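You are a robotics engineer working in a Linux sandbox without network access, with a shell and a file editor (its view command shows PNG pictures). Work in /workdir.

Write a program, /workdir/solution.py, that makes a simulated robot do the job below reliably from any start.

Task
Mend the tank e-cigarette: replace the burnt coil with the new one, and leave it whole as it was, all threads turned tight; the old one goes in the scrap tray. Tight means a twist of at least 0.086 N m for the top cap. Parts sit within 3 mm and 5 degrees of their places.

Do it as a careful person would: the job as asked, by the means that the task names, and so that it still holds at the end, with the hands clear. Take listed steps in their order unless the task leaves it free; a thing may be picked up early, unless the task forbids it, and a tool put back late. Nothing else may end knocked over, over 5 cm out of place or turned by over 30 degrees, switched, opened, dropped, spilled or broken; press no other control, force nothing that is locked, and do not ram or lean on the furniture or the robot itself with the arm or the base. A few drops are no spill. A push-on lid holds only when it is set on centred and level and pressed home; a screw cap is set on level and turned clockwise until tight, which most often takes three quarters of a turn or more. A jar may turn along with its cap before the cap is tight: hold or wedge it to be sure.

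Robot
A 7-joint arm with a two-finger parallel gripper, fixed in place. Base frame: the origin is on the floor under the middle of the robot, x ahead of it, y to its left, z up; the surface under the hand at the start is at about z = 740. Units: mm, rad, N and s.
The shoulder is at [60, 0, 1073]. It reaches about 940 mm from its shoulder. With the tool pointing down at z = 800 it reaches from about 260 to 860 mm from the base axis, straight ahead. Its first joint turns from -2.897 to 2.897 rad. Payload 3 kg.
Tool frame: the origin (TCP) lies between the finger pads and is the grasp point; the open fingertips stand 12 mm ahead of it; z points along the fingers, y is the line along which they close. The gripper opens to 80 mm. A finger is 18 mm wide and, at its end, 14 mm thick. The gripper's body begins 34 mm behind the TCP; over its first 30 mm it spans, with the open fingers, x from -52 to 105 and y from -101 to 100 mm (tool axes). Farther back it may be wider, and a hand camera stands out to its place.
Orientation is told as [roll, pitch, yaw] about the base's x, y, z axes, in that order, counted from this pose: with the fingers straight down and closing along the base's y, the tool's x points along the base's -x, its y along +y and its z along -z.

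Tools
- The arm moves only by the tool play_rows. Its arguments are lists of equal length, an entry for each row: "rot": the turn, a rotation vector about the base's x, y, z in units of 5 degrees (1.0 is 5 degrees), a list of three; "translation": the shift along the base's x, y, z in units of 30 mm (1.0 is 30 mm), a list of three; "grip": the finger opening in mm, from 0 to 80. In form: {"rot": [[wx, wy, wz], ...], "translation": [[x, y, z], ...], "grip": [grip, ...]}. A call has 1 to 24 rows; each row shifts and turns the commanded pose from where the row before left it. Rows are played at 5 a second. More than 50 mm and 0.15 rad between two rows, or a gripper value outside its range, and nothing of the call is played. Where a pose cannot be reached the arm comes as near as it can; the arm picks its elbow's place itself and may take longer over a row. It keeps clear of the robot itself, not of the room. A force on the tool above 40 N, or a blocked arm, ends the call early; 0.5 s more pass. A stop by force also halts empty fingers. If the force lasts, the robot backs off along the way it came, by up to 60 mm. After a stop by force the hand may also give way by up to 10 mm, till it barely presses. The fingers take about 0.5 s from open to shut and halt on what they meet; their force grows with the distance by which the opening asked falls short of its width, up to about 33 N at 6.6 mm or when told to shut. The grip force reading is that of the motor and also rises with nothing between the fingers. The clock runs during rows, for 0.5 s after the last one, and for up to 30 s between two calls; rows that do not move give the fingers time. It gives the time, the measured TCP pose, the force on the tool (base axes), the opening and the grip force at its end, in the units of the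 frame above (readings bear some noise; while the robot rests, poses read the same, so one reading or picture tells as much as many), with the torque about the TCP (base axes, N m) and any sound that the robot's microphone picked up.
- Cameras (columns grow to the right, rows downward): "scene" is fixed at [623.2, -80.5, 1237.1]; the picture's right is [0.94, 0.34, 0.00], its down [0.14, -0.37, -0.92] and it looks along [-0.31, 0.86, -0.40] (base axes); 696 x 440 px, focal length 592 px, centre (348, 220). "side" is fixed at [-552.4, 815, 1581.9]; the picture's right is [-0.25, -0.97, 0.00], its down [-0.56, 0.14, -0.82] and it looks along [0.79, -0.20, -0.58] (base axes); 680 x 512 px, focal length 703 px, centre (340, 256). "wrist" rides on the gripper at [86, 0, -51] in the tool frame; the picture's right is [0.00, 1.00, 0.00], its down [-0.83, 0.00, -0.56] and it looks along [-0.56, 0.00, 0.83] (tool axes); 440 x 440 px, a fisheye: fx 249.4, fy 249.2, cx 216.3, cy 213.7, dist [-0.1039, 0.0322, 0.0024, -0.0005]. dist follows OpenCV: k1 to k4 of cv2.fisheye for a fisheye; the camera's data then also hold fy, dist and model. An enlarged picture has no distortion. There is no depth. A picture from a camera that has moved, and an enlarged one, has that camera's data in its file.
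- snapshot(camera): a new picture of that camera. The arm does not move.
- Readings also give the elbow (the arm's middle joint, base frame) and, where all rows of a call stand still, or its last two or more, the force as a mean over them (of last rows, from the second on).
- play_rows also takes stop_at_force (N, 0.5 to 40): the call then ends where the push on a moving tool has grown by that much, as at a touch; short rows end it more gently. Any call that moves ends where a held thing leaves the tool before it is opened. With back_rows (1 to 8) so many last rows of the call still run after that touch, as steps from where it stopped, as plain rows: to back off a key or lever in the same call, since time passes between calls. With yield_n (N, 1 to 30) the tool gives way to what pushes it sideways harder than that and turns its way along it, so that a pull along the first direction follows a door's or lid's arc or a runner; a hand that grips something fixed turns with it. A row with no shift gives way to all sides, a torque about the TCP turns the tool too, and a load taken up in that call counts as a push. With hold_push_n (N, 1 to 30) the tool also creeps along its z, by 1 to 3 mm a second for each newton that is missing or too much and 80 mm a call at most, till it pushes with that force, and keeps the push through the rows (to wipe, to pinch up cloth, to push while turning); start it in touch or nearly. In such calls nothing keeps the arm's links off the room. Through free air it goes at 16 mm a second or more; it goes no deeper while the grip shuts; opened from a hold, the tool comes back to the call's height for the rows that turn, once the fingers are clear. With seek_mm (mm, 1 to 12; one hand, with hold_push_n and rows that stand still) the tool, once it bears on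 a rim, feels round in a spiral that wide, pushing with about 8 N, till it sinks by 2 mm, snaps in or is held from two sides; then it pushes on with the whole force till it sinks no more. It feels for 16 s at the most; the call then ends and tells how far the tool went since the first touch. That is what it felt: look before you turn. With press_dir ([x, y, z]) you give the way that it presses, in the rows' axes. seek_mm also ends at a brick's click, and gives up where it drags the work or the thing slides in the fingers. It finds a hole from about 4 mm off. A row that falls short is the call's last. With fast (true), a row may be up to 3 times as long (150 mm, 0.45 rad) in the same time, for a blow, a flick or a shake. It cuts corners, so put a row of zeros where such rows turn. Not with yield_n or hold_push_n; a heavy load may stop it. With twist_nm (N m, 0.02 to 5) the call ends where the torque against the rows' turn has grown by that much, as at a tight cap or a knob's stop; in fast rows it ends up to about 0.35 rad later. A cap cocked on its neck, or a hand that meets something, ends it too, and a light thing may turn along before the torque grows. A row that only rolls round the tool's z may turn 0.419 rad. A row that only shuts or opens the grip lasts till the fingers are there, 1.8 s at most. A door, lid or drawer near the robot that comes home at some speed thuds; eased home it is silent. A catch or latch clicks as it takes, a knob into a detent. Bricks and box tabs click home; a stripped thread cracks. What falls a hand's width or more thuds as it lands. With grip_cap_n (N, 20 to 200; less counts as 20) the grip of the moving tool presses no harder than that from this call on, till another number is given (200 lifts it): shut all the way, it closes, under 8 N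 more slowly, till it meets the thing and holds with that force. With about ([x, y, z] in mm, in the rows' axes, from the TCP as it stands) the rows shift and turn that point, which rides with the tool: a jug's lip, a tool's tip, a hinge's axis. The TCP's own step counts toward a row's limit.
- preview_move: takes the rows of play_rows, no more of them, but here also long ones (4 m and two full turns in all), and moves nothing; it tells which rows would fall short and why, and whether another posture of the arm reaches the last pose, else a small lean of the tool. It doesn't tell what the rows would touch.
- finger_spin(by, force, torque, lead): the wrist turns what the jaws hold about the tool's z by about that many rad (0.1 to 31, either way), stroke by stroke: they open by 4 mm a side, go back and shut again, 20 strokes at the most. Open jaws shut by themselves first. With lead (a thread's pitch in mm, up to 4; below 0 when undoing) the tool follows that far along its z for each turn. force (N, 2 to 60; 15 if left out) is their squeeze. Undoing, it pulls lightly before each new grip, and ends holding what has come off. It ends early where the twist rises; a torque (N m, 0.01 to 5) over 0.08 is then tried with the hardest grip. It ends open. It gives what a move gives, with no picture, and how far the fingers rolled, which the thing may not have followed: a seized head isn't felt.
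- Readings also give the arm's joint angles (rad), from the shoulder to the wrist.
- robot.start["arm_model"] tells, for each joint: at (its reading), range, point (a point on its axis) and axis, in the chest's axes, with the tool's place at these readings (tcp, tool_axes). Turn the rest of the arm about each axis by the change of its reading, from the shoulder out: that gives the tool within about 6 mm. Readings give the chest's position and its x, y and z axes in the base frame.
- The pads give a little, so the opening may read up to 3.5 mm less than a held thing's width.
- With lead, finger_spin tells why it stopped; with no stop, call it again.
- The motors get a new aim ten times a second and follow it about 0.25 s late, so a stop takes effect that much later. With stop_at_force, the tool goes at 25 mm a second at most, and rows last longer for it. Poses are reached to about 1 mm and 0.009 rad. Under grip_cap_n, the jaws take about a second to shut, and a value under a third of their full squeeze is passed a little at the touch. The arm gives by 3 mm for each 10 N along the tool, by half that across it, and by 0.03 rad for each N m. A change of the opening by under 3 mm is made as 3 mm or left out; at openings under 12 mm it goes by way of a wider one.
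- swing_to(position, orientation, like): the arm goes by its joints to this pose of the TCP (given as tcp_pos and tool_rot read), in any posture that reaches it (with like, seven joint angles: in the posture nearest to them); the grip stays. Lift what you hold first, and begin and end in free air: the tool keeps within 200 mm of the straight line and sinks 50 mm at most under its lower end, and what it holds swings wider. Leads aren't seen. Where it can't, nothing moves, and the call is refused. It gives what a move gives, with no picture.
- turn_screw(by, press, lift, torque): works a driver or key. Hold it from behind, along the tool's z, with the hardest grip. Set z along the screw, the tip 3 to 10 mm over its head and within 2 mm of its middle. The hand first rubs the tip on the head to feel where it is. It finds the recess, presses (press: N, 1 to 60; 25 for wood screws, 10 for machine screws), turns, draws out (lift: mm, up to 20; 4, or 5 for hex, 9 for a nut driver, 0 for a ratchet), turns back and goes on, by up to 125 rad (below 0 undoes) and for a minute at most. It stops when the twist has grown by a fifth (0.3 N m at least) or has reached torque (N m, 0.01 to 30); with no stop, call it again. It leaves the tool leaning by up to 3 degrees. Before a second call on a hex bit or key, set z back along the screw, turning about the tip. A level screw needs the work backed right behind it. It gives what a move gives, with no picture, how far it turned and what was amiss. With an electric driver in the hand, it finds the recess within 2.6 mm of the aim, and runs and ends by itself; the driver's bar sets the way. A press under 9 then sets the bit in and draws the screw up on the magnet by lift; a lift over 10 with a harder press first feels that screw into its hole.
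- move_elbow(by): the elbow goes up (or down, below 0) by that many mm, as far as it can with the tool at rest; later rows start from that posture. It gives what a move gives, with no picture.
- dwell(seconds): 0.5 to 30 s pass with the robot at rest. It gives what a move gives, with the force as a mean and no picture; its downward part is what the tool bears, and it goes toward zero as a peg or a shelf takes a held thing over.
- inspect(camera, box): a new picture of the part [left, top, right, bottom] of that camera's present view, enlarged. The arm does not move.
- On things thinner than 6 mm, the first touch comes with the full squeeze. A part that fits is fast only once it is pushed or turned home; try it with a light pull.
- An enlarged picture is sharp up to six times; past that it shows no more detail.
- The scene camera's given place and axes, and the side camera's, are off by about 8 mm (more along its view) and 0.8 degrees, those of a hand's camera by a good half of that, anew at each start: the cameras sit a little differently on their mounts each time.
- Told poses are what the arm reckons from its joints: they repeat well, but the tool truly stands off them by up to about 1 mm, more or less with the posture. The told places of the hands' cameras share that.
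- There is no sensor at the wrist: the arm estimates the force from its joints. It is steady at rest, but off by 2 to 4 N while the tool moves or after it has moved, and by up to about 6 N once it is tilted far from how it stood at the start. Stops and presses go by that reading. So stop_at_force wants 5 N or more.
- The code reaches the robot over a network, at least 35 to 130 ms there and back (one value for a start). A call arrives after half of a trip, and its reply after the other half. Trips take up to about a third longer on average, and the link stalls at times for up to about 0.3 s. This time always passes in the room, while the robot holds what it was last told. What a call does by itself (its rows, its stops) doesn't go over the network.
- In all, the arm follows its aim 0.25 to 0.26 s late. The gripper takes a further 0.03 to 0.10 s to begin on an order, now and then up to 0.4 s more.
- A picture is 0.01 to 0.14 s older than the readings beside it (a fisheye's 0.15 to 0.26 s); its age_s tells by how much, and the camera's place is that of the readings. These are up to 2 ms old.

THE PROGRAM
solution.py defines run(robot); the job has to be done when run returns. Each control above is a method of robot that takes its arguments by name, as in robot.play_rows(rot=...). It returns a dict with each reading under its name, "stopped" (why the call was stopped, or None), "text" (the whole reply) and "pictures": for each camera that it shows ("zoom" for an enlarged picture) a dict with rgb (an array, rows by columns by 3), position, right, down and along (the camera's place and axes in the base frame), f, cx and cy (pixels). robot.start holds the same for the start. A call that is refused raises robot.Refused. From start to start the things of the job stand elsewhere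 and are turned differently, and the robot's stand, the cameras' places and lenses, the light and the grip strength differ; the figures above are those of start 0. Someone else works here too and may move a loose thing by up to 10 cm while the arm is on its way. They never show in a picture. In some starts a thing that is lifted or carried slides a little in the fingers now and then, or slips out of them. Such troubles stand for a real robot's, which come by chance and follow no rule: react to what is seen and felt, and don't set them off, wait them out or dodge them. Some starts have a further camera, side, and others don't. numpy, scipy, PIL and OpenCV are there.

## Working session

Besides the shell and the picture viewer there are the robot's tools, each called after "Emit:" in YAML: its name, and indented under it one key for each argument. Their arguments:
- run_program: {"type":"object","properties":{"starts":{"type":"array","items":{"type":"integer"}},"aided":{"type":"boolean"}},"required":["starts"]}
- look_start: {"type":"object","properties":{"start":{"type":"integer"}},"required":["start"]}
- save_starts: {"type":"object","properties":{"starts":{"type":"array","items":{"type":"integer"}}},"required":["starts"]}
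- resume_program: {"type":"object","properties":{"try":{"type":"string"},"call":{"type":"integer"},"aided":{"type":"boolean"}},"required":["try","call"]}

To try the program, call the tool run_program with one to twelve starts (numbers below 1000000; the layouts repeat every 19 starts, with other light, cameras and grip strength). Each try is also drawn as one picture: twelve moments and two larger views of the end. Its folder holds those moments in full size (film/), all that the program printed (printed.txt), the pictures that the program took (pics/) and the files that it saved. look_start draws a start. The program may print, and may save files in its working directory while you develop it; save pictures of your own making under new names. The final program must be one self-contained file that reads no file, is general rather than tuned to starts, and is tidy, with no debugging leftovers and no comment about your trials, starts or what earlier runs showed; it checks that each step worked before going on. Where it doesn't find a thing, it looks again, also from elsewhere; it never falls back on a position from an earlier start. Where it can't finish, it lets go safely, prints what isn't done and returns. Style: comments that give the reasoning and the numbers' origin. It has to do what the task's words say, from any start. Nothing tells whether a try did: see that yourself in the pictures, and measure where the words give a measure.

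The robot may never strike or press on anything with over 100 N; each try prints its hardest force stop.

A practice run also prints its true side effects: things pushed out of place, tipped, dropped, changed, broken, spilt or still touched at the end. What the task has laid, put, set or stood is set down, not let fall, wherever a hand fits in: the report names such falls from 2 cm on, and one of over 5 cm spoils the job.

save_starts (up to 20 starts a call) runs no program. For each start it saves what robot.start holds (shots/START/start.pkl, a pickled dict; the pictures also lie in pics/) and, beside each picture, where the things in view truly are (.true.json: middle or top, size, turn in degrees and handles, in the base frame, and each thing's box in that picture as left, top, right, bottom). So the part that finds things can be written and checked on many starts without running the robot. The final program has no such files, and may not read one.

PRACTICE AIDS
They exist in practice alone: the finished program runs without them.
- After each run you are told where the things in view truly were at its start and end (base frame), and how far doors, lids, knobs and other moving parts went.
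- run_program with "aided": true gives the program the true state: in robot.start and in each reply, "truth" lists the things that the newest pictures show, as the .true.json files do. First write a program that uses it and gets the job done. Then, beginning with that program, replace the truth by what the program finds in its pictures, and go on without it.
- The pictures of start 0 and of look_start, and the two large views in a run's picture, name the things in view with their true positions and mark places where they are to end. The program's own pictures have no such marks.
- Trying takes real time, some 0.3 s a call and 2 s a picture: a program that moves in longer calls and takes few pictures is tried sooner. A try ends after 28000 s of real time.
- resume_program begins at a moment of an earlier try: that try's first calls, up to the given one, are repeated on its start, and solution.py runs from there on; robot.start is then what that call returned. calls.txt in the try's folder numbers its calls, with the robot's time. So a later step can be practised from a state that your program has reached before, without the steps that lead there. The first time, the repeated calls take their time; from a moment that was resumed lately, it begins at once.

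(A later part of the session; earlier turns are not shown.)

```bash
cd /workdir; wc -l src/prog.py; sed -n 1,420p src/prog.py
```

```text
1359 src/prog.py
"""Replace the burnt coil of a tank e-cigarette.

The tank is a stack: a base on the battery, the coil pushed into the base, the glass set over it and
the top cap screwed down on both. The cap and the glass are taken off and stood on the table, the burnt
coil is twisted out and set in the tray, and the stack is built up again with the new coil.

All parts are turned, so each is found by fitting its circles and walls to an enlarged picture from the
hand's camera. Each step looks before it grips, looks again at what it holds, and is checked afterwards;
a part that was moved or has slipped is searched for and taken up as it lies.
Units are mm, rad and N. Sizes of the parts and of the hand were measured in close pictures.
"""
from collections import namedtuple
from functools import cached_property, lru_cache

import cv2
import numpy as np
from scipy.spatial.transform import Rotation

UP = np.array([0.0, 0.0, 1.0])
TABLE = 740.0  # the height of the work surface
TRAY_FLOOR = TABLE + 4
TABLE_RGB = np.array([75.0, 100.0, 80.0])  # pictures are balanced so that the table has this colour
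SHOULDER = np.array([60.0, 0.0])

# The hand, in tool axes. Boxes are (lowest corner, highest corner).
CAMERA_AT = np.array([86.0, 0.0, -51.0])
CAMERA_AXES = np.array([[0, 1, 0], [-0.82687, 0, -0.56239], [-0.56239, 0, 0.82687]])
PALM = [((-30, -101, -100), (30, 101, -34)), ((-52, -22, -90), (-28, 22, -44))]
CAMERA_AND_WRIST = [((30, -18, -90), (105, 18, -44)), ((-55, -55, -230), (55, 55, -100))]
GROOVES = np.array([0.0, 0.0, 5.5])  # the pads' V-grooves cross here, and centre a round part

# Pointing level, the hand reaches the tank when it comes in 55 degrees askew to the arm. It gets
# there without running the last joint into its stop by way of a yaw of -1 rad. Both count from the arm.
LEVEL_YAW = np.radians(55 - 180)
YAW_BEFORE_LEVEL = -1.0

# The task asks for 0.086 N m. The wrist's torque is only an estimate, so ask for twice that.
TIGHT = 0.17
THREAD_PITCH = 0.85
TRIES = 10


class Mishap(Exception):
    """A step went wrong in a way that a fresh look and another try may put right."""


class Stuck(Exception):
    """The job can't be finished."""


def unit(v):
    return v / np.maximum(np.linalg.norm(v, axis=-1, keepdims=True), 1e-9)


def turn(rotvec):
    return Rotation.from_rotvec(rotvec).as_matrix()


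def heading(angle):
    return np.array([np.cos(angle), np.sin(angle), 0.0])


def azimuth(point):
    return np.arctan2(*(point[:2] - SHOULDER)[::-1])


def wrap_near(angle, other):
    return other + (angle - other + np.pi) % (2 * np.pi) - np.pi


def tool_axes(yaw, pitch=0.0):
    """At pitch 0 the fingers point down and the camera sits opposite the heading `yaw`."""
    return turn(yaw * UP) @ turn([0, pitch, 0]) @ np.diag([-1.0, 1.0, -1.0])


def ramp(x, zero, one):
    """A soft threshold: 0 at `zero`, 1 at `one` and beyond."""
    return np.clip((x - zero) / (one - zero), 0, 1)


def sample(image, px):
    """The image's values at a 2-D array of pixel positions; 0 outside it."""
    px = np.clip(px, -9, 9999).astype(np.float32)
    return cv2.remap(image, px[..., 0], px[..., 1], cv2.INTER_LINEAR)


def opened(mask, width):
    """What is left of a mask where a disc of this width, in pixels, fits into it."""
    inner = cv2.distanceTransform(mask.astype(np.uint8), cv2.DIST_L2, 5) > width / 2
    return mask & (cv2.distanceTransform((~inner).astype(np.uint8), cv2.DIST_L2, 5) <= width / 2 + 1)


def behind_boxes(points, eye, boxes):
    """Which points the boxes hide from the eye; all in the boxes' axes."""
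    hidden = np.zeros(points.shape[:-1], bool)
    with np.errstate(divide="ignore", invalid="ignore"):
        for low, high in boxes:
            a, b = (low - points) / (eye - points), (high - points) / (eye - points)
            hidden |= np.maximum(np.minimum(a, b).max(-1), 0) < np.minimum(np.maximum(a, b).min(-1), 1)
    return hidden


# ---------------------------------------------------------------- pictures

class View:
    """A picture with its camera's pose; the rows of `axes` are right, down and along."""

    def __init__(self, pic, eye, axes, gain=1.0):
        self.eye, self.axes = np.array(eye), np.array(axes)
        self.focal = np.array([pic["f"], pic.get("fy", pic["f"])])
        self.centre = np.array([pic["cx"], pic["cy"]])
        self.dist = pic["dist"] if pic.get("model") == "fisheye" else None
        # The green table is in nearly every picture and serves as a grey card.
        few = cv2.blur(pic["rgb"], (5, 5))[::4, ::4].reshape(-1, 3) * gain
        table = (few[:, 1] > 1.13 * few[:, 0]) & (few[:, 1] > 1.02 * few[:, 2]) & (few[:, 1] > 20)
        self.gain = gain * TABLE_RGB / np.median(few[table], axis=0) if table.mean() > 0.08 else gain
        self.rgb = (pic["rgb"] * self.gain).astype(np.float32)

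    def project(self, points):
        q = (points - self.eye) @ self.axes.T
        if self.dist is None:
            flat = q[..., :2] / np.maximum(q[..., 2:], 1e-6)
        else:
            angle = np.arctan2(np.linalg.norm(q[..., :2], axis=-1, keepdims=True), q[..., 2:])
            flat = unit(q[..., :2]) * angle * np.polyval([*self.dist[::-1], 1], angle ** 2)
        return flat * self.focal + self.centre

    def on_level(self, px, z):
        """The points at height z that these pixels show; nan where a ray doesn't fall."""
        flat = (np.asarray(px, float).reshape(-1, 2) - self.centre) / self.focal
        if self.dist is None:
            rays = np.c_[flat, np.ones(len(flat))]
        else:
            bent = angle = np.linalg.norm(flat, axis=1, keepdims=True)
            for _ in range(8):
                angle = bent / np.polyval([*self.dist[::-1], 1], angle ** 2)
            rays = np.c_[unit(flat) * np.sin(angle), np.cos(angle)]
        rays = unit(rays @ self.axes)
        return self.eye + rays * (z - self.eye[2]) / np.where(rays[:, 2:] < -0.1, rays[:, 2:], np.nan)

    def scale(self, point):
        """Pixels per mm at a point."""
        offset = point - self.eye
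        return self.focal[0] / (offset @ self.axes[2] if self.dist is None else np.linalg.norm(offset))

    def shows(self, px):
        inside = ((px > 4) & (px < np.array(self.rgb.shape[1::-1]) - 5)).all(-1)
        # The corners of a fisheye picture are black.
        return inside if self.dist is None else inside & (np.linalg.norm(px - self.centre, axis=-1) < 235)

    @cached_property
    def colours(self):
        """How well each pixel fits each colour, 0 to 1.

        Log ratios of the channels don't change with shade. As (red/green, blue/green) they read about:
        table (-0.27, -0.2), O-rings (1.1, 0), tray (0.85, -0.6), glass (-0.1, -0.35), battery (-0.6, 0.45).
        """
        r, g, b = np.log(cv2.GaussianBlur(self.rgb, (0, 0), 0.8) + 6).transpose(2, 0, 1)
        warm, cool, light = r - g, b - g, np.exp((r + g + b) / 3) - 6
        return {
            "green": ramp(warm, -0.10, -0.18) * ramp(cool, 0.02, -0.06) * ramp(cool, -0.52, -0.42),
            "blue": ramp(cool, 0.12, 0.26) * ramp(warm, -0.15, -0.30),
            "orange": ramp(warm, 0.45, 0.60) * ramp(cool, -0.20, -0.32),
            "red": ramp(warm, 0.25, 0.50) * ramp(cool + 0.25 * warm, -0.20, -0.05),
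            "reddish": ramp(warm, 0.15, 0.35),  # an O-ring, also in dim light
            "amber": ramp(warm - cool, 0.03, 0.15) * ramp(warm, 0.40, 0.25),
            "dark": ramp(light, 65, 45) * ramp(warm, -0.25, -0.15),
            "pale": ramp(light, 45, 65) * ramp(warm, 0.35, 0.2),
        }

    def blobs(self, colour):
        """The pixels, as (column, row), of each patch of a colour."""
        mask = cv2.morphologyEx((self.colours[colour] > 0.5).astype(np.uint8), cv2.MORPH_CLOSE, np.ones((3, 3)))
        count, labels, stats, _ = cv2.connectedComponentsWithStats(mask)
        return [np.argwhere(labels == k)[:, ::-1] for k in range(1, count) if stats[k, cv2.CC_STAT_AREA] > 25]

    @cached_property
    def slopes(self):
        smooth = cv2.GaussianBlur(self.rgb, (0, 0), 1.1)
        return cv2.Sobel(smooth, -1, 1, 0) / 8, cv2.Sobel(smooth, -1, 0, 1) / 8

    @cached_property
    def grain(self):
        """The slope that noise alone gives: most of a picture is plain surface."""
        return 0.2 + float(np.percentile(np.linalg.norm(np.dstack(self.slopes), axis=2), 30))

    @cached_property
    def crests(self):
        """Thin edges, as vectors at twice their normal's angle so that polarity doesn't count."""
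        gx, gy = self.slopes
        double = np.dstack([(gx * gx - gy * gy).sum(2), 2 * (gx * gy).sum(2)])
        strength = np.sqrt(np.linalg.norm(double, axis=2))
        angle = np.arctan2(double[..., 1], double[..., 0]) / 2
        normal = np.dstack([np.cos(angle), np.sin(angle)])
        px = np.dstack(np.meshgrid(np.arange(gx.shape[1]), np.arange(gx.shape[0])))
        near, far = ([sample(strength, px + side * step * normal) for side in (-1, 1)] for step in (1, 3))
        # Shading slopes as well, but evenly; an edge stands out from the slope 3 px beside it.
        rise = np.maximum(strength - np.minimum(*far), 0) * (strength >= np.maximum(*near))
        return (unit(double) * (rise ** 2 / (rise ** 2 + (1.5 * self.grain) ** 2))[..., None]).astype(np.float32)

    def normals(self, points, tangents):
        """Where points of a contour lie in the picture, and the contour's normals there."""
        px = self.project(points)
        along = unit(self.project(points + 0.1 * tangents) - px)
        return px, np.c_[along[:, 1], -along[:, 0]]

    def edges(self, px, normals, reach):
        """The best edge within `reach` pixels along each normal: its distance and its weight."""
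        steps = np.linspace(-reach, reach, 2 * int(3 * reach) + 1)
        gx, gy = (sample(s, px[:, None] + steps[:, None] * normals[:, None]) for s in self.slopes)
        across = np.linalg.norm(gx * normals[:, None, :1] + gy * normals[:, None, 1:], axis=2)
        clean = (across ** 2 / ((gx * gx + gy * gy).sum(2) + 2 * self.grain ** 2)) ** 2
        peak = np.zeros(across.shape, bool)
        peak[:, 1:-1] = (across[:, 1:-1] >= across[:, :-2]) & (across[:, 1:-1] > across[:, 2:])
        best = (peak * np.sqrt(across) * clean * np.exp(-(steps / reach) ** 2)).argmax(1)
        return steps[best], (peak * clean)[np.arange(len(px)), best]


# ---------------------------------------------------------------- models, and fitting them to pictures

class Pose:
    """Where a part is: the middle of its lower end, and its axis toward the upper end.

    `side`, a direction across the axis, matters only for what isn't round.
    """

    def __init__(self, foot, axis=UP, side=(0, 0, 0)):
        self.foot, self.axis, self.side = np.array(foot, float), unit(np.array(axis, float)), np.array(side, float)

    def at(self, z):
        return self.foot + z * self.axis

    def moved(self, shift, R=np.eye(3), about=np.zeros(3)):
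        return Pose(about + R @ (self.foot - about) + shift, R @ self.axis, R @ self.side)


class Part:
    """A turned part, with z along its axis from its lower end.

    outline: (z, r) of its outside; rims: (r, z) of circles that show as edges; walls: (r, from z, to z)
    of cylinders; marks: (colour, r, z) of coloured circles, the most telling one first; slopes: those
    of its axis when it lies on its side; after: the part that goes on the tank before it; seat: the
    height of its lower end over the base's; hold: the z at which the pads take it; squeeze: their force.
    """

    def __init__(self, name, outline, rims, walls, marks, slopes=(0,), after=None, seat=0.0, hold=0.0, squeeze=33):
        self.name, self.outline = name, np.array(outline, float)
        self.rims, self.walls, self.marks, self.slopes = rims, walls, marks, slopes
        self.after, self.seat, self.hold, self.squeeze = after, seat, hold, squeeze
        self.length, self.radius = self.outline.max(0)
        self.top = seat + self.length

    def middle(self, pose):
        return pose.at(self.length / 2)

    def flipped(self, pose):
        return Pose(pose.at(self.length), -pose.axis)

    def surface(self, pose):
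        """Points on the part's outside."""
        across = np.linalg.svd(pose.axis[None])[2][1:]
        circle = np.array([heading(a)[:2] for a in np.linspace(0, 2 * np.pi, 16, endpoint=False)]) @ across
        return np.concatenate([pose.at(z) + r * circle for z, r in self.outline])

    def hides(self, pose, points, eye):
        """Which of these points the part hides from the eye."""
        rays = unit(eye - points)
        size = np.hypot(self.length / 2, self.radius)
        first = np.maximum(0.6, ((self.middle(pose) - points) * rays).sum(1) - size)
        sight = (points - pose.foot)[:, None] + rays[:, None] * (first[:, None] + np.arange(0, 2 * size, 0.8))[..., None]
        z = sight @ pose.axis
        r = np.linalg.norm(sight - z[..., None] * pose.axis, axis=-1)
        return (r < np.interp(z, *self.outline.T, left=0, right=0) - 0.3).any(1)

    def drawing(self, pose, view, screen):
        """What the view should show: contour points with their tangents, and points by colour."""
        to_eye = view.eye - pose.foot
        front = unit(to_eye - pose.axis * (to_eye @ pose.axis))
        side = np.cross(pose.axis, front)

        def on_wall(r, z, angle):
            out = np.cos(angle)[:, None] * front + np.sin(angle)[:, None] * side
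            return pose.foot + np.reshape(z, (-1, 1)) * pose.axis + r * out, np.cross(pose.axis, out)

        def seen(points):
            return ~(self.hides(pose, points, view.eye) | screen(points))

        lines = [on_wall(r, z, np.linspace(-np.pi, np.pi, int(5 * r) + 12, endpoint=False)) for r, z in self.rims]
        for r, low, high in self.walls:
            z = np.arange(low, high, 0.8)
            grazing = np.full(len(z), np.arccos(r / max(to_eye @ front, r)))
            lines += [(on_wall(r, z, s * grazing)[0], np.tile(pose.axis, (len(z), 1))) for s in (-1, 1)]
        points, tangents = (np.concatenate(each) for each in zip(*lines))
        # Only the near side of a mark: toward its ends it blurs into the background.
        marks = [(colour, on_wall(r, z, np.linspace(-1, 1, 15))[0]) for colour, r, z in self.marks]
        marks = [(colour, p[seen(p)]) for colour, p in marks]
        keep = seen(points)
        return points[keep], tangents[keep], [(colour, p) for colour, p in marks if len(p) > 2]


class Fingers:
    """The straight edges of the black pads and the white fingers; the pose is the tool's."""

    # For one finger, in tool axes, with y counted outward from the pad's face.
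    EDGES = [((8.47, 9.53, -2), (8.47, 9.53, 10)), ((6.75, 1.5, 11.37), (6.75, 8.5, 11.37)),
             ((6, 8.26, -5.38), (-7, 8.26, -5.38)), ((-9.17, 1.43, -5), (-9.87, 6.93, -4.85)),
             ((7.92, 14.78, -2), (7.87, 14.78, 9))]
    MARKS = [("dark", (8.4, 7, -2), (8.4, 7, 10)), ("pale", (8.2, 12, -2), (8.2, 12, 10))]
    length = 8.0

    def __init__(self, opening):
        self.opening = opening

    def middle(self, pose):
        return pose.at(self.length / 2)

    def drawing(self, pose, view, screen):
        R = np.c_[np.cross(pose.side, pose.axis), pose.side, pose.axis]

        def both(a, b):
            line = np.linspace(a, b, 12) + [0, self.opening / 2, 0]
            return pose.foot + np.array([line, line * [1, -1, 1]]) @ R.T

        lines = np.concatenate([both(a, b) for a, b in self.EDGES])
        tangents = unit(np.gradient(lines, axis=1))
        marks = [(colour, both(a, b).reshape(-1, 3)) for colour, a, b in self.MARKS]
        return lines.reshape(-1, 3), tangents.reshape(-1, 3), marks


BASE = Part(
    "base",
    outline=[(0, 13), (8.6, 12.9), (8.61, 10.35), (10.75, 10.35), (12.05, 9.05), (12.06, 7.45), (15.2, 7.45)],
    rims=[(13, -0.35), (12.92, 8.6), (10.53, 9.36), (10.33, 10.75), (9.06, 12.04), (7.48, 16)],
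    walls=[(13.2, 1, 6)], marks=[("reddish", 10.45, 10.05)])
COIL = dict(
    outline=[(0, 5.3), (0.7, 6.05), (6.65, 6.05), (6.66, 7.2), (8.8, 7.2), (8.81, 6.58), (20.1, 6.58), (20.9, 5.8)],
    rims=[(6.03, 0.7), (6.1, 2.37), (6.08, 3.63), (7.21, 6.67), (7.21, 8.8), (6.6, 17.95), (6.57, 19.2), (6.51, 20.1),
          (5.04, 20.9), (2.52, 20.9)],
    walls=[(6.06, 1, 6), (6.58, 9, 17)], slopes=[-0.055], after=BASE, seat=9.1, hold=16.3)
NEW_COIL = Part("new coil", marks=[("red", 6.6, 18.6), ("red", 6.1, 3), ("pale", 6.58, 16.5)], **COIL)
OLD_COIL = Part("burnt coil", marks=[("dark", 6.58, 16.5)], **COIL)
GLASS = Part(
    "glass", outline=[(0, 12.7), (24.9, 12.7)], rims=[(12.76, 0.78), (12.7, 24.92), (11.17, 24.93)],
    walls=[(12.68, 1, 23)], marks=[("amber", 11.9, 24.93), ("amber", 11.9, -0.03)],
    after=NEW_COIL, seat=8.4, hold=15.0, squeeze=20)
# The top cap carries the mouthpiece, which is only pushed in and may come out if the cap falls.
STEEL_OUTLINE = [(0, 9.4), (20.4, 9.4), (20.45, 13), (33.4, 13), (34.4, 12)]
STEEL_RIMS = [(9.4, 0), (13, 20.42), (12.98, 33.37), (11.97, 34.41)]
STEEL_WALLS = [(9.42, 1, 19), (13.27, 21, 31)]
STEEL = dict(slopes=[0, 0.19], after=GLASS, seat=12.35, hold=28.0)
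CAP = Part(
    "top cap", outline=STEEL_OUTLINE + [(34.41, 7), (37.4, 7), (37.41, 6.5), (49.4, 6.5), (50.4, 5.5)],
    rims=STEEL_RIMS + [(6.98, 34.43), (7, 37.43), (6.48, 49.43), (5.48, 50.46)],
    walls=STEEL_WALLS + [(6.45, 38, 48)], marks=[("dark", 6.5, 43)], **STEEL)
BARE_CAP = Part(
    "bare top cap", outline=STEEL_OUTLINE, rims=STEEL_RIMS + [(5, 34.4)], walls=STEEL_WALLS,
    marks=[("pale", 13, 27)], **STEEL)
MOUTHPIECE = Part(
    "mouthpiece", outline=[(0, 3.2), (0.8, 4), (6, 4), (6.01, 7), (9, 7), (9.01, 6.5), (21, 6.5), (22, 5.5)],
    rims=[(3.2, 0), (7, 6), (7, 9), (6.48, 21), (5.48, 22)], walls=[(4, 1, 5.5), (6.45, 10, 20)],
    marks=[("dark", 6.5, 15)], slopes=[-0.042], after=BARE_CAP, seat=CAP.seat + 28.4, hold=16.3)
CAPS = (CAP, BARE_CAP)
BASE_HEIGHT = 85.3  # the battery's top over the table


def guises(part):
    return CAPS if part in CAPS else (part,)


def landmark(part):
    """What to watch under a part on the tank. The glass is centred by the base, not by the coil."""
    return BASE if part is GLASS else part.after


class Fit(namedtuple("Fit", "pose edges colour")):
    """A pose, with the shares of the contour and of the marks that the picture shows there.

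    Straight edges of other things match up to two thirds of a contour, but not its colours too. Glare
    on the table can spoil the colours, though they alone tell the two coils apart.
    """

    @property
    def likely(self):
        return self.edges > (0.47 if self.colour > 0.35 else 0.7)

    @property
    def certain(self):
        return self.edges > 0.55 and self.colour > 0.35


def colour_share(view, marks, shifts):
    shares = [sample(view.colours[colour], view.project(p + shifts[:, None])).mean(1) for colour, p in marks]
    return np.prod(shares, axis=0) ** (1 / len(shares)) if shares else np.zeros(len(shifts))


def search(view, model, guesses, frame, reach, screen):
    """Slide each guess along the first two columns of `frame`; the poses that fit best come first.

    The parts have many parallel rims 1 to 3 mm apart, so just following the nearest edges from a rough
    guess would often end one rim off.
    """
    step = max(0.5, reach / 14)
    blur = max(1.0, 0.6 * step * view.scale(guesses[0].foot))
    field = cv2.GaussianBlur(view.crests, (0, 0), blur) * np.float32(2.5 * blur)  # 1 on a clear edge
    grid = np.arange(-reach, reach + step / 2, step)
    shifts = np.dstack(np.meshgrid(grid, grid)).reshape(-1, 2) @ frame[:, :2].T
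    found = []
    for guess in guesses:
        points, tangents, marks = model.drawing(guess, view, screen)
        if len(points) >= 30:
            nx, ny = view.normals(points, tangents)[1].T
            agree = sample(field, view.project(points + shifts[:, None])) * np.c_[nx * nx - ny * ny, 2 * nx * ny]
            score = np.clip(agree.sum(2), -0.3, 1).mean(1) + 0.3 * colour_share(view, marks, shifts)
            found.append((score.max(), guess.moved(shifts[score.argmax()])))
    return [pose for _, pose in sorted(found, key=lambda each: -each[0])]


def snap_to_edges(view, model, pose, frame, slack, screen):
    """Least squares on the nearest edges. slack: the shifts and turns to expect along frame's columns."""
    total, prior, scale = np.zeros(6), 1 / np.square(slack), view.scale(pose.foot)
```

```bash
cd /workdir; sed -n 420,860p src/prog.py
```

```text
    total, prior, scale = np.zeros(6), 1 / np.square(slack), view.scale(pose.foot)
    for reach in np.maximum(2.0, scale * np.array([0.8, 0.6, 0.45, 0.35, 0.3])):
        points, tangents, marks = model.drawing(pose, view, screen)
        if len(points) < 30:
            return Fit(pose, 0.0, 0.0)
        px, normals = view.normals(points, tangents)
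        gap, weight = view.edges(px, normals, reach)
        weight = weight * view.shows(px)
        moves = list(frame.T) + [np.cross(e, points - model.middle(pose)) for e in frame.T]
        J = np.array([((view.project(points + 1e-3 * m) - px) * normals).sum(1) / 1e-3 for m in moves]).T
        step = np.zeros(6)
        for _ in range(4):
            # Neighbouring points err together, so each counts as if it were good to 2 px only.
            w = weight / (1 + ((gap - J @ step) / (0.3 * reach)) ** 2) / 2 ** 2
            step = np.linalg.solve(J.T @ (w[:, None] * J) + np.diag(prior), J.T @ (w * gap) - prior * total)
        total += step
        pose = pose.moved(frame @ step[:3], turn(frame @ step[3:]), model.middle(pose))
    hit = (weight > 0.3) & (np.abs(gap - J @ step) < max(1.0, 0.13 * scale))
    return Fit(pose, hit.mean(), colour_share(view, marks, np.zeros((1, 3)))[0])


def best_fit(view, model, guesses, frame, reach, slack, screen):
    """A coarse search, a fine one that also turns the best few a little, and then least squares."""
    fits = [Fit(guesses[0], 0.0, 0.0)]
    for rough in search(view, model, guesses, frame, reach, screen)[:4]:
        turned = [rough.moved(0, turn(a * slack[5] * frame[:, 2]), model.middle(rough)) for a in (0, -0.45, 0.45, -0.9, 0.9)]
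        for pose in search(view, model, turned, frame, 3, screen)[:1]:
            fits.append(snap_to_edges(view, model, pose, frame, slack, screen))
    return max(fits, key=lambda fit: fit.edges + 0.3 * fit.colour)


def resting_poses(part, middle, floor):
    """Every way in which a part can rest on a level floor, with its middle over a point."""
    stands = Pose([*middle[:2], floor])
    poses = [stands] + ([] if part is GLASS else [Pose(stands.at(part.length), -UP)])
    for slope in part.slopes:
        for angle in np.arange(0, np.pi if part is GLASS else 2 * np.pi, np.pi / 18):
            axis = unit(heading(angle) + slope * UP)
            pose = Pose(middle - axis * part.length / 2, axis)
            poses.append(pose.moved(UP * (floor - part.surface(pose)[:, 2].min())))
    return poses


# ---------------------------------------------------------------- the arm and its camera

def finger_boxes(opening):
    """Each finger is a pad, and a stem that flares outward behind it."""
    return [((-9, min(s * near, s * far), back), (9, max(s * near, s * far), front)) for s in (-1, 1)
            for near, far, back, front in ((opening / 2, opening / 2 + 14.3, -4, 12),
                                           (opening / 2 + 8, opening / 2 + 28, -34, -4))]


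@lru_cache
def hand_points(opening):
    """Points on the outside of the hand, at most 8 mm apart."""
    points = []
    for low, high in PALM + CAMERA_AND_WRIST + finger_boxes(opening):
        grid = np.stack(np.meshgrid(*[np.linspace(a, b, int((b - a) / 8) + 2) for a, b in zip(low, high)]), -1)
        points.append(grid[((grid == low) | (grid == high)).any(-1)])
    return np.concatenate(points)


class Arm:
    """Moves in terms of the TCP, a yaw and a pitch: the fingers always close along a level line."""

    def __init__(self, robot):
        self.robot, self.state = robot, robot.start
        self.grip = float(np.clip(self.opening, 0, 80))
        self.part = self.held = None  # what the fingers hold, and its pose in tool axes
        self.yaw = 0.0
        self.recount_yaw()

    @property
    def p(self):
        return np.array(self.state["tcp_pos"], float)

    @property
    def R(self):
        return Rotation.from_euler("xyz", self.state["tool_rot"]).as_matrix() @ tool_axes(0)

    @property
    def opening(self):
        return self.state["opening"]

    @property
    def pitch(self):
        return np.arctan2(-self.R[:, 2] @ heading(self.yaw), -self.R[2, 2])

    @property
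    def carried(self):
        return self.held.moved(self.p, self.R)

    def recount_yaw(self):
        """Take the yaw's whole turns from the last joint, which reads 0 when the yaw is the arm's azimuth."""
        self.track_yaw(azimuth(self.p) - self.state["joint angles"][6])

    def track_yaw(self, about):
        self.yaw = wrap_near(np.arctan2(-self.R[0, 1], self.R[1, 1]), about)

    def way(self, corners, step=30.0):
        """Poses (TCP, yaw, pitch) along straight legs, each at most one row from the last."""
        poses = []
        for (p, *angles), (q, *to) in zip(corners, corners[1:]):
            # A row may turn 0.15 rad.
            rows = max(np.linalg.norm(q - p) / step, np.linalg.norm(np.subtract(to, angles)) / 0.13)
            for t in np.linspace(0, 1, int(rows) + 2)[1:]:
                poses.append((p + t * (q - p), *(np.array(angles) + t * np.subtract(to, angles))))
        return poses

    def rows(self, poses):
        """The shifts and turns that lead through these poses."""
        path = [(self.p, self.R)] + [(p, tool_axes(yaw, pitch)) for p, yaw, pitch in poses]
        return ([q - p for (p, _), (q, _) in zip(path, path[1:])],
                [Rotation.from_matrix(Q @ R.T).as_rotvec() for (_, R), (_, Q) in zip(path, path[1:])])

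    def in_units(self, shifts, turns):
        return dict(translation=(np.array(shifts) / 30).tolist(), rot=(np.array(turns) / np.radians(5)).tolist(),
                    grip=[self.grip] * len(shifts))

    def reaches(self, p, yaw, pitch):
        """Whether the arm can get to a pose, and to 60 mm above it."""
        here, above = (self.p, self.yaw, self.pitch), (p + 60 * UP, yaw, pitch)
        poses = [[a + t * (b - a) for a, b in zip(here, above)] for t in np.linspace(0, 1, 9)[1:]]
        rows = self.rows(poses + [(p, yaw, pitch)])
        return "would fall short" not in self.robot.preview_move(**self.in_units(*rows))

    def play(self, shifts, turns, **options):
        """One call of play_rows, from mm and rad; notices a held part's loss."""
        self.state = self.robot.play_rows(**self.in_units(shifts, turns), **options)
        self.track_yaw(self.yaw + np.sum(turns, axis=0)[2] / 2)
        if self.part and self.opening < 8:
            part, self.part = self.part, None
            raise Mishap(f"the {part.name} slipped out of the fingers")
        return self.state["stopped"]

    def follow(self, poses, **options):
        """Go through these poses. Returns why the arm stopped early, or None."""
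        # The arm lags by 0.25 s and a picture by as much again, so one still row ends the move.
        shifts, turns = self.rows(poses + poses[-1:])
        for k in range(0, len(shifts), 24):
            if self.play(shifts[k:k + 24], turns[k:k + 24], **options):
                return self.state["stopped"]
        return None

    def go(self, p, yaw=None, pitch=None, step=30.0, **options):
        to = (np.array(p, float), self.yaw if yaw is None else yaw, self.pitch if pitch is None else pitch)
        return self.follow(self.way([(self.p, self.yaw, self.pitch), to], step), **options)

    def go_exactly(self, p, yaw, pitch, within):
        """Friction in the joints leaves up to 1 mm of a move undone; ask again for what is missing."""
        for _ in range(6):
            askew = Rotation.from_matrix(self.R.T @ tool_axes(yaw, pitch)).magnitude()
            if np.linalg.norm((p - self.p) * [1, 1, 0.5]) < within and askew < 0.015:
                break
            self.go(p, yaw, pitch)
        if np.linalg.norm(p - self.p) > 3:
            raise Mishap("the hand can't get to its place")

    def lower(self, by, force, step=2.0):
        """Go straight down until the push grows by `force`; returns whether it did."""
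        rows = min(24, int(by / step) + 1)
        return bool(self.play([-UP * by / rows] * rows, np.zeros((rows, 3)), stop_at_force=force))

    def set_grip(self, opening, **options):
        self.grip = float(opening)
        self.play(np.zeros((3, 3)), np.zeros((3, 3)), **options)

    def let_go(self, room=14):
        self.part = None
        self.set_grip(min(80, self.opening + room))

    def spin(self, **options):
        self.state = self.robot.finger_spin(**options)
        self.recount_yaw()
        return self.state["text"]


class Eye:
    """The hand's camera. Its pose is taken from the tool's, so that their common error drops out."""

    def __init__(self, arm):
        self.arm, self.robot = arm, arm.robot
        self.at, self.axes = CAMERA_AT, CAMERA_AXES
        self.room = None
        self.wide = self.robot.start["pictures"]["wrist"]
        self.gain = self.view(self.wide, 1.0).gain

    def view(self, pic, gain):
        return View(pic, self.arm.p + self.arm.R @ self.at, self.axes @ self.arm.R.T, gain)

    def snapshot(self):
        view = self.view(self.robot.snapshot(camera="wrist")["pictures"]["wrist"], self.gain)
        self.gain = view.gain
        return view

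    def zoom(self, points, margin):
        """An enlarged picture of some points and a margin, in mm, around them."""
        wide = self.view(self.wide, 1.0)
        px = wide.project(points)
        size = wide.rgb.shape[0]
        half = np.ptp(px, axis=0).max() / 2 + margin * wide.scale(points.mean(0))
        half = np.clip(half, size / 12, size / 2)  # past six times there is no more detail
        centre = np.clip((px.min(0) + px.max(0)) / 2, half, size - half)
        box = [int(v) for v in (*(centre - half), *(centre + half))]
        return self.view(self.robot.inspect(camera="wrist", box=box)["pictures"]["zoom"], self.gain)

    def behind_hand(self, points):
        """Which points the fingers and the palm hide."""
        return behind_boxes((points - self.arm.p) @ self.arm.R, self.at, PALM + finger_boxes(self.arm.opening))

    def calibrate(self):
        """The camera sits some 5 mm off its told place, more along its view; the fingers show by how much."""
        arm = self.arm
        arm.set_grip(44)
        tool, fingers = Pose(arm.p, arm.R[:, 2], arm.R[:, 1]), Fingers(arm.opening)
        for reach, depth in ((16, 27), (2, 1.5)):
            view = self.zoom(fingers.drawing(tool, None, None)[0], reach + 5)
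            guesses = [tool.moved(d * view.axes[2]) for d in np.arange(-depth, depth + 0.1, 1.5)]
            fit = best_fit(view, fingers, guesses, view.axes.T, reach, [3, 3, 3, 0.005, 0.005, 0.005], None)
            if fit.edges < 0.65:
                return False
            seen = np.c_[np.cross(fit.pose.side, fit.pose.axis), fit.pose.side, fit.pose.axis]
            self.at, self.axes = (view.eye - fit.pose.foot) @ seen, view.axes @ seen
        return True

    def locate(self, part, guesses, reach, tilt=0.02, strict=False):
        """The pose of a part that isn't in the hand, or None if it isn't within `reach` of a guess.

        tilt: by how much its axis may differ from the guess; strict: whether it might be something else.
        """
        arm = self.arm
        view = self.zoom(np.concatenate([part.surface(guess) for guess in guesses]), reach + 2)

        def screen(points):
            hidden = self.behind_hand(points)
            if arm.part:
                hidden |= arm.part.hides(arm.carried, points, view.eye)
            if self.room and part is not BASE:
                hidden |= BASE.hides(Pose(self.room.base), points, view.eye)
            return hidden

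        fit = best_fit(view, part, guesses, np.eye(3), reach, [3, 3, 1, tilt, tilt, 0.1], screen)
        return fit.pose if (fit.certain if strict else fit.likely) else None

    def check_grip(self):
        """Measure how the part sits in the fingers; it can slide between the pads and turn about their line."""
        arm, part = self.arm, self.arm.part
        view = self.zoom(part.surface(arm.carried), 7)
        frame, pads = arm.R[:, [0, 2, 1]], arm.p + arm.R @ GROOVES
        for reach, swing in ((4, 0.1), (12, 0.9)):
            guesses = [arm.carried.moved(0, turn(a * frame[:, 2]), pads) for a in np.arange(-swing, swing + 0.01, 0.1)]
            fit = best_fit(view, part, guesses, frame, reach, [2, 2, 0.5, 0.01, 0.01, 0.06], self.behind_hand)
            if fit.likely:
                arm.held = fit.pose.moved(-arm.R.T @ arm.p, arm.R.T)
                return True
        return False


# ---------------------------------------------------------------- what stands on the table

class Room:
    """A map of the table around the tank, to keep the hand off things."""

    CELL, HALF = 2.0, 480.0
    LOW = 31.0  # the holder is the highest of the low things; the tray and the block are lower
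    LEAN = 0.35  # the leaflet's board leans back by 0.5 mm for each mm of height
    # From the foot of the tank's base, with x along the battery. The holder's box has 4 mm to spare.
    BATTERY = ((-15, -14, -BASE_HEIGHT), (33, 14, 0))
    HOLDER = ((-32, -31, -BASE_HEIGHT), (48, 31, LOW - BASE_HEIGHT))
    HEADINGS = [turn(a * UP) for a in np.radians(np.arange(0, 360, 5))]

    def __init__(self, base):
        self.base, self.corner = base, base[:2] - self.HALF
        steps = np.arange(0, 2 * self.HALF, self.CELL)
        self.cells = np.dstack([*np.meshgrid(self.corner[0] + steps, self.corner[1] + steps),
                                np.full((len(steps),) * 2, TABLE)])
        self.bare = np.zeros(self.cells.shape[:2], bool)
        self.to_tall = self.to_low = None
        self.votes = np.zeros(len(self.HEADINGS))  # for the way that the battery faces
        self.stack = CAP.top  # how high the tank stands over its base
        self.loose = {}  # the parts on the table, with their poses

    @property
    def facing(self):
        return self.HEADINGS[self.votes.argmax()]

    def distances(self, mask):
        outside, inside = (cv2.distanceTransform(m.astype(np.uint8), cv2.DIST_L2, 5) for m in (~mask, mask))
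        return (outside - inside) * np.float32(self.CELL)

    def hidden(self, points, view, R, boxes):
        return behind_boxes((points - self.base) @ R, (view.eye - self.base) @ R, boxes)

    def read(self, view, eye, colour):
        """Which cells a picture shows, and which of them in this colour."""
        px = view.project(self.cells)
        shown = view.shows(px) & ~eye.behind_hand(self.cells)
        return shown, shown & (sample(view.colours[colour], px) > 0.5)

    def add(self, view, eye):
        """Pictures from different places add up: a cell that one of them shows green is bare."""
        self.bare |= self.read(view, eye, "green")[1]
        # Only the leaflet's board and what lies past the table's edge are over 110 mm across.
        self.to_tall = self.distances(opened(~self.bare, 110 / self.CELL))
        self.to_low = self.distances(opened(~self.bare, 3))
        blue = self.cells[self.read(view, eye, "blue")[1] & (self.to_tall > 0)]
        self.votes += [self.hidden(blue, view, R, [self.BATTERY]).sum() for R in self.HEADINGS]

    def behind_cigarette(self, points, view, margin):
        tank = ((-13, -13, 0), (13, 13, self.stack))
        boxes = [np.add(box, [[-margin], [margin]]) for box in (self.BATTERY, tank)]
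        return self.hidden(points, view, self.facing, [self.HOLDER, *boxes])

    def refresh(self, view, eye):
        """Loose things may have been moved: believe the newest picture, except behind the e-cigarette."""
        shown, bare = self.read(view, eye, "green")
        self.bare = np.where(shown & ~self.behind_cigarette(self.cells, view, 4), bare, self.bare)
        self.to_low = self.distances(opened(~self.bare, 3))

    def forget(self, part, pose, view):
        """Clear the cells that a part covers or hides, and 6 mm for the blur, as it is about to be taken."""
        self.loose.pop(part, None)
        outline = (view.on_level(view.project(part.surface(pose)), TABLE)[:, :2] - self.corner) / self.CELL
        cover = cv2.fillConvexPoly(np.zeros(self.bare.shape, np.uint8), cv2.convexHull(outline.astype(np.int32)), 1)
        self.bare |= self.distances(cover > 0) < 6
        self.to_low = self.distances(opened(~self.bare, 3))

    def odd_spots(self, view, eye, part):
        """Points where something of a part's size lies on the table or in the tray, the likeliest first."""
        level = self.cells + part.radius * UP
        px = view.project(level)
        # A median over 70 mm wipes out small things and keeps the outlines of large ones.
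        logs = np.log(sample(cv2.GaussianBlur(view.rgb, (0, 0), 0.7), px).clip(0, 255) + 6)
        r, g, b = (logs - cv2.medianBlur(np.uint8(45 * logs + 0.5), 35) / np.float32(45)).transpose(2, 0, 1)
        solid = ramp(abs(r) + abs(g) + abs(b) + 2 * abs(r - g), 0.5, 1.1)
        # The tank's own parts don't count, nor what is hidden or, past 520 mm, under 6 px wide.
        unseen = (~view.shows(px) | eye.behind_hand(level) | (self.to_tall < 0) | self.behind_cigarette(level, view, 0)
                  | (np.linalg.norm(level - view.eye, axis=2) > 520))
        solid[unseen] = 0

        def around(image, radii):
            return cv2.GaussianBlur(image, (0, 0), radii * part.radius / self.CELL)

        if part is GLASS:  # seen from above it is just a faint amber ring
            thing = ramp(r - b, 0.04, 0.12) * ~unseen * (around(solid, 0.4) < 0.3)
            heat = around(thing, 0.8) - 1.3 * around(thing, 2.2) - around(solid, 1.5)
        else:
            tint = sample(view.colours[part.marks[0][0]], px)
            heat = (around(solid, 0.8) - 1.3 * around(solid, 2.2)) * (1 + 2 * around(tint * solid, 0.8))
        peaks = (heat == cv2.dilate(heat, np.ones((11, 11)))) & (heat > 0.02)
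        return list(level[peaks][np.argsort(-heat[peaks])])

    def lookup(self, distances, points):
        return sample(distances, (np.reshape(points, (1, -1, 3))[..., :2] - self.corner) / self.CELL)[0]

    def clearance(self, points, low_things=True):
        """The least distance from these points to anything that stands on the table."""
        def column(centre, radius, top):
            return np.maximum(np.linalg.norm((points - centre)[:, :2], axis=1) - radius, points[:, 2] - top)

        height = points[:, 2] - TABLE
        local = (points - self.base) @ self.facing
        gaps = [np.maximum(self.lookup(self.to_tall, points) + self.LEAN * height, height - 280),
                np.linalg.norm(local - np.clip(local, *self.BATTERY), axis=1),
                column(self.base, 13, self.base[2] + self.stack)]
        if low_things:
            gaps.append(np.maximum(self.lookup(self.to_low, points), height - self.LOW))
        for part, pose in self.loose.items():
            outside = part.surface(pose) - part.middle(pose)
            gaps.append(column(part.middle(pose), np.linalg.norm(outside[:, :2], axis=1).max(),
                               part.middle(pose)[2] + outside[:, 2].max()))
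        return min(gap.min() for gap in gaps)

    def hand_clearance(self, p, yaw, pitch, opening, low_things=True):
        return self.clearance(p + hand_points(round(opening)) @ tool_axes(yaw, pitch).T, low_things)


def batteries(view):
    """Places of blue patches of the battery's size, each with the share of green around it.

    The leaflet shows blue batteries too, but on white.
    """
    found = []
    for px in view.blobs("blue"):
        point = view.on_level(px.mean(0), TABLE + 0.75 * BASE_HEIGHT)[0]
        if np.isfinite(point).all() and 250 < np.hypot(*point[:2]) < 950:
            scale = view.scale(point)
            if 500 < len(px) / scale ** 2 < 5000:
                ring = px.mean(0) + np.array([[r * scale * heading(a)[:2] for a in np.arange(0, 6.2, 0.2)] for r in (50, 65)])
                found.append((sample(view.colours["green"], ring).mean(), point))
    return sorted((each for each in found if each[0] > 0.15), key=lambda each: -each[0])


# ---------------------------------------------------------------- the job

Grasp = namedtuple("Grasp", "swing pitch")  # swing: the hand's yaw, less the heading of a lying part's lower end


def stands(pose):
    return abs(pose.axis[2]) > 0.8


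class Job:
    def __init__(self, robot):
        self.robot, self.arm = robot, Arm(robot)
        self.eye = Eye(self.arm)
        self.room = self.tray = None
        self.home = {}  # by seat: where each part of the tank was seen before it was taken off
        self.blocked = set()  # grasps on the way to which the hand met something
        self.to_do = []

    def mend(self):
        steps = [("find the e-cigarette, the tray and the new coil", self.survey),
                 ("unscrew the top cap", lambda: self.take_off(CAP, self.park)),
                 ("lift off the glass", lambda: self.take_off(GLASS, self.park)),
                 ("put the burnt coil in the tray", self.scrap_old_coil),
                 ("push in the new coil", lambda: self.put_on(NEW_COIL)),
                 ("set the glass on", lambda: self.put_on(GLASS)),
                 ("screw the top cap tight, with its mouthpiece", self.close_tank)]
        self.to_do = [name for name, _ in steps]
        for name, step in steps:
            step()
            print("Done:", self.to_do.pop(0))

    def tries(self, what, attempt):
        """Run a step until it reports success."""
        for _ in range(TRIES):
            try:
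                if attempt():
                    return
            except Mishap as mishap:
                print(f"While trying to {what}: {mishap}.")
                self.free_hand()
        raise Stuck(f"couldn't {what}")

    def free_hand(self):
        """Set down what the fingers hold, if anything, and rise clear."""
        if self.arm.part:
            try:
                self.park()
            except Mishap:
```

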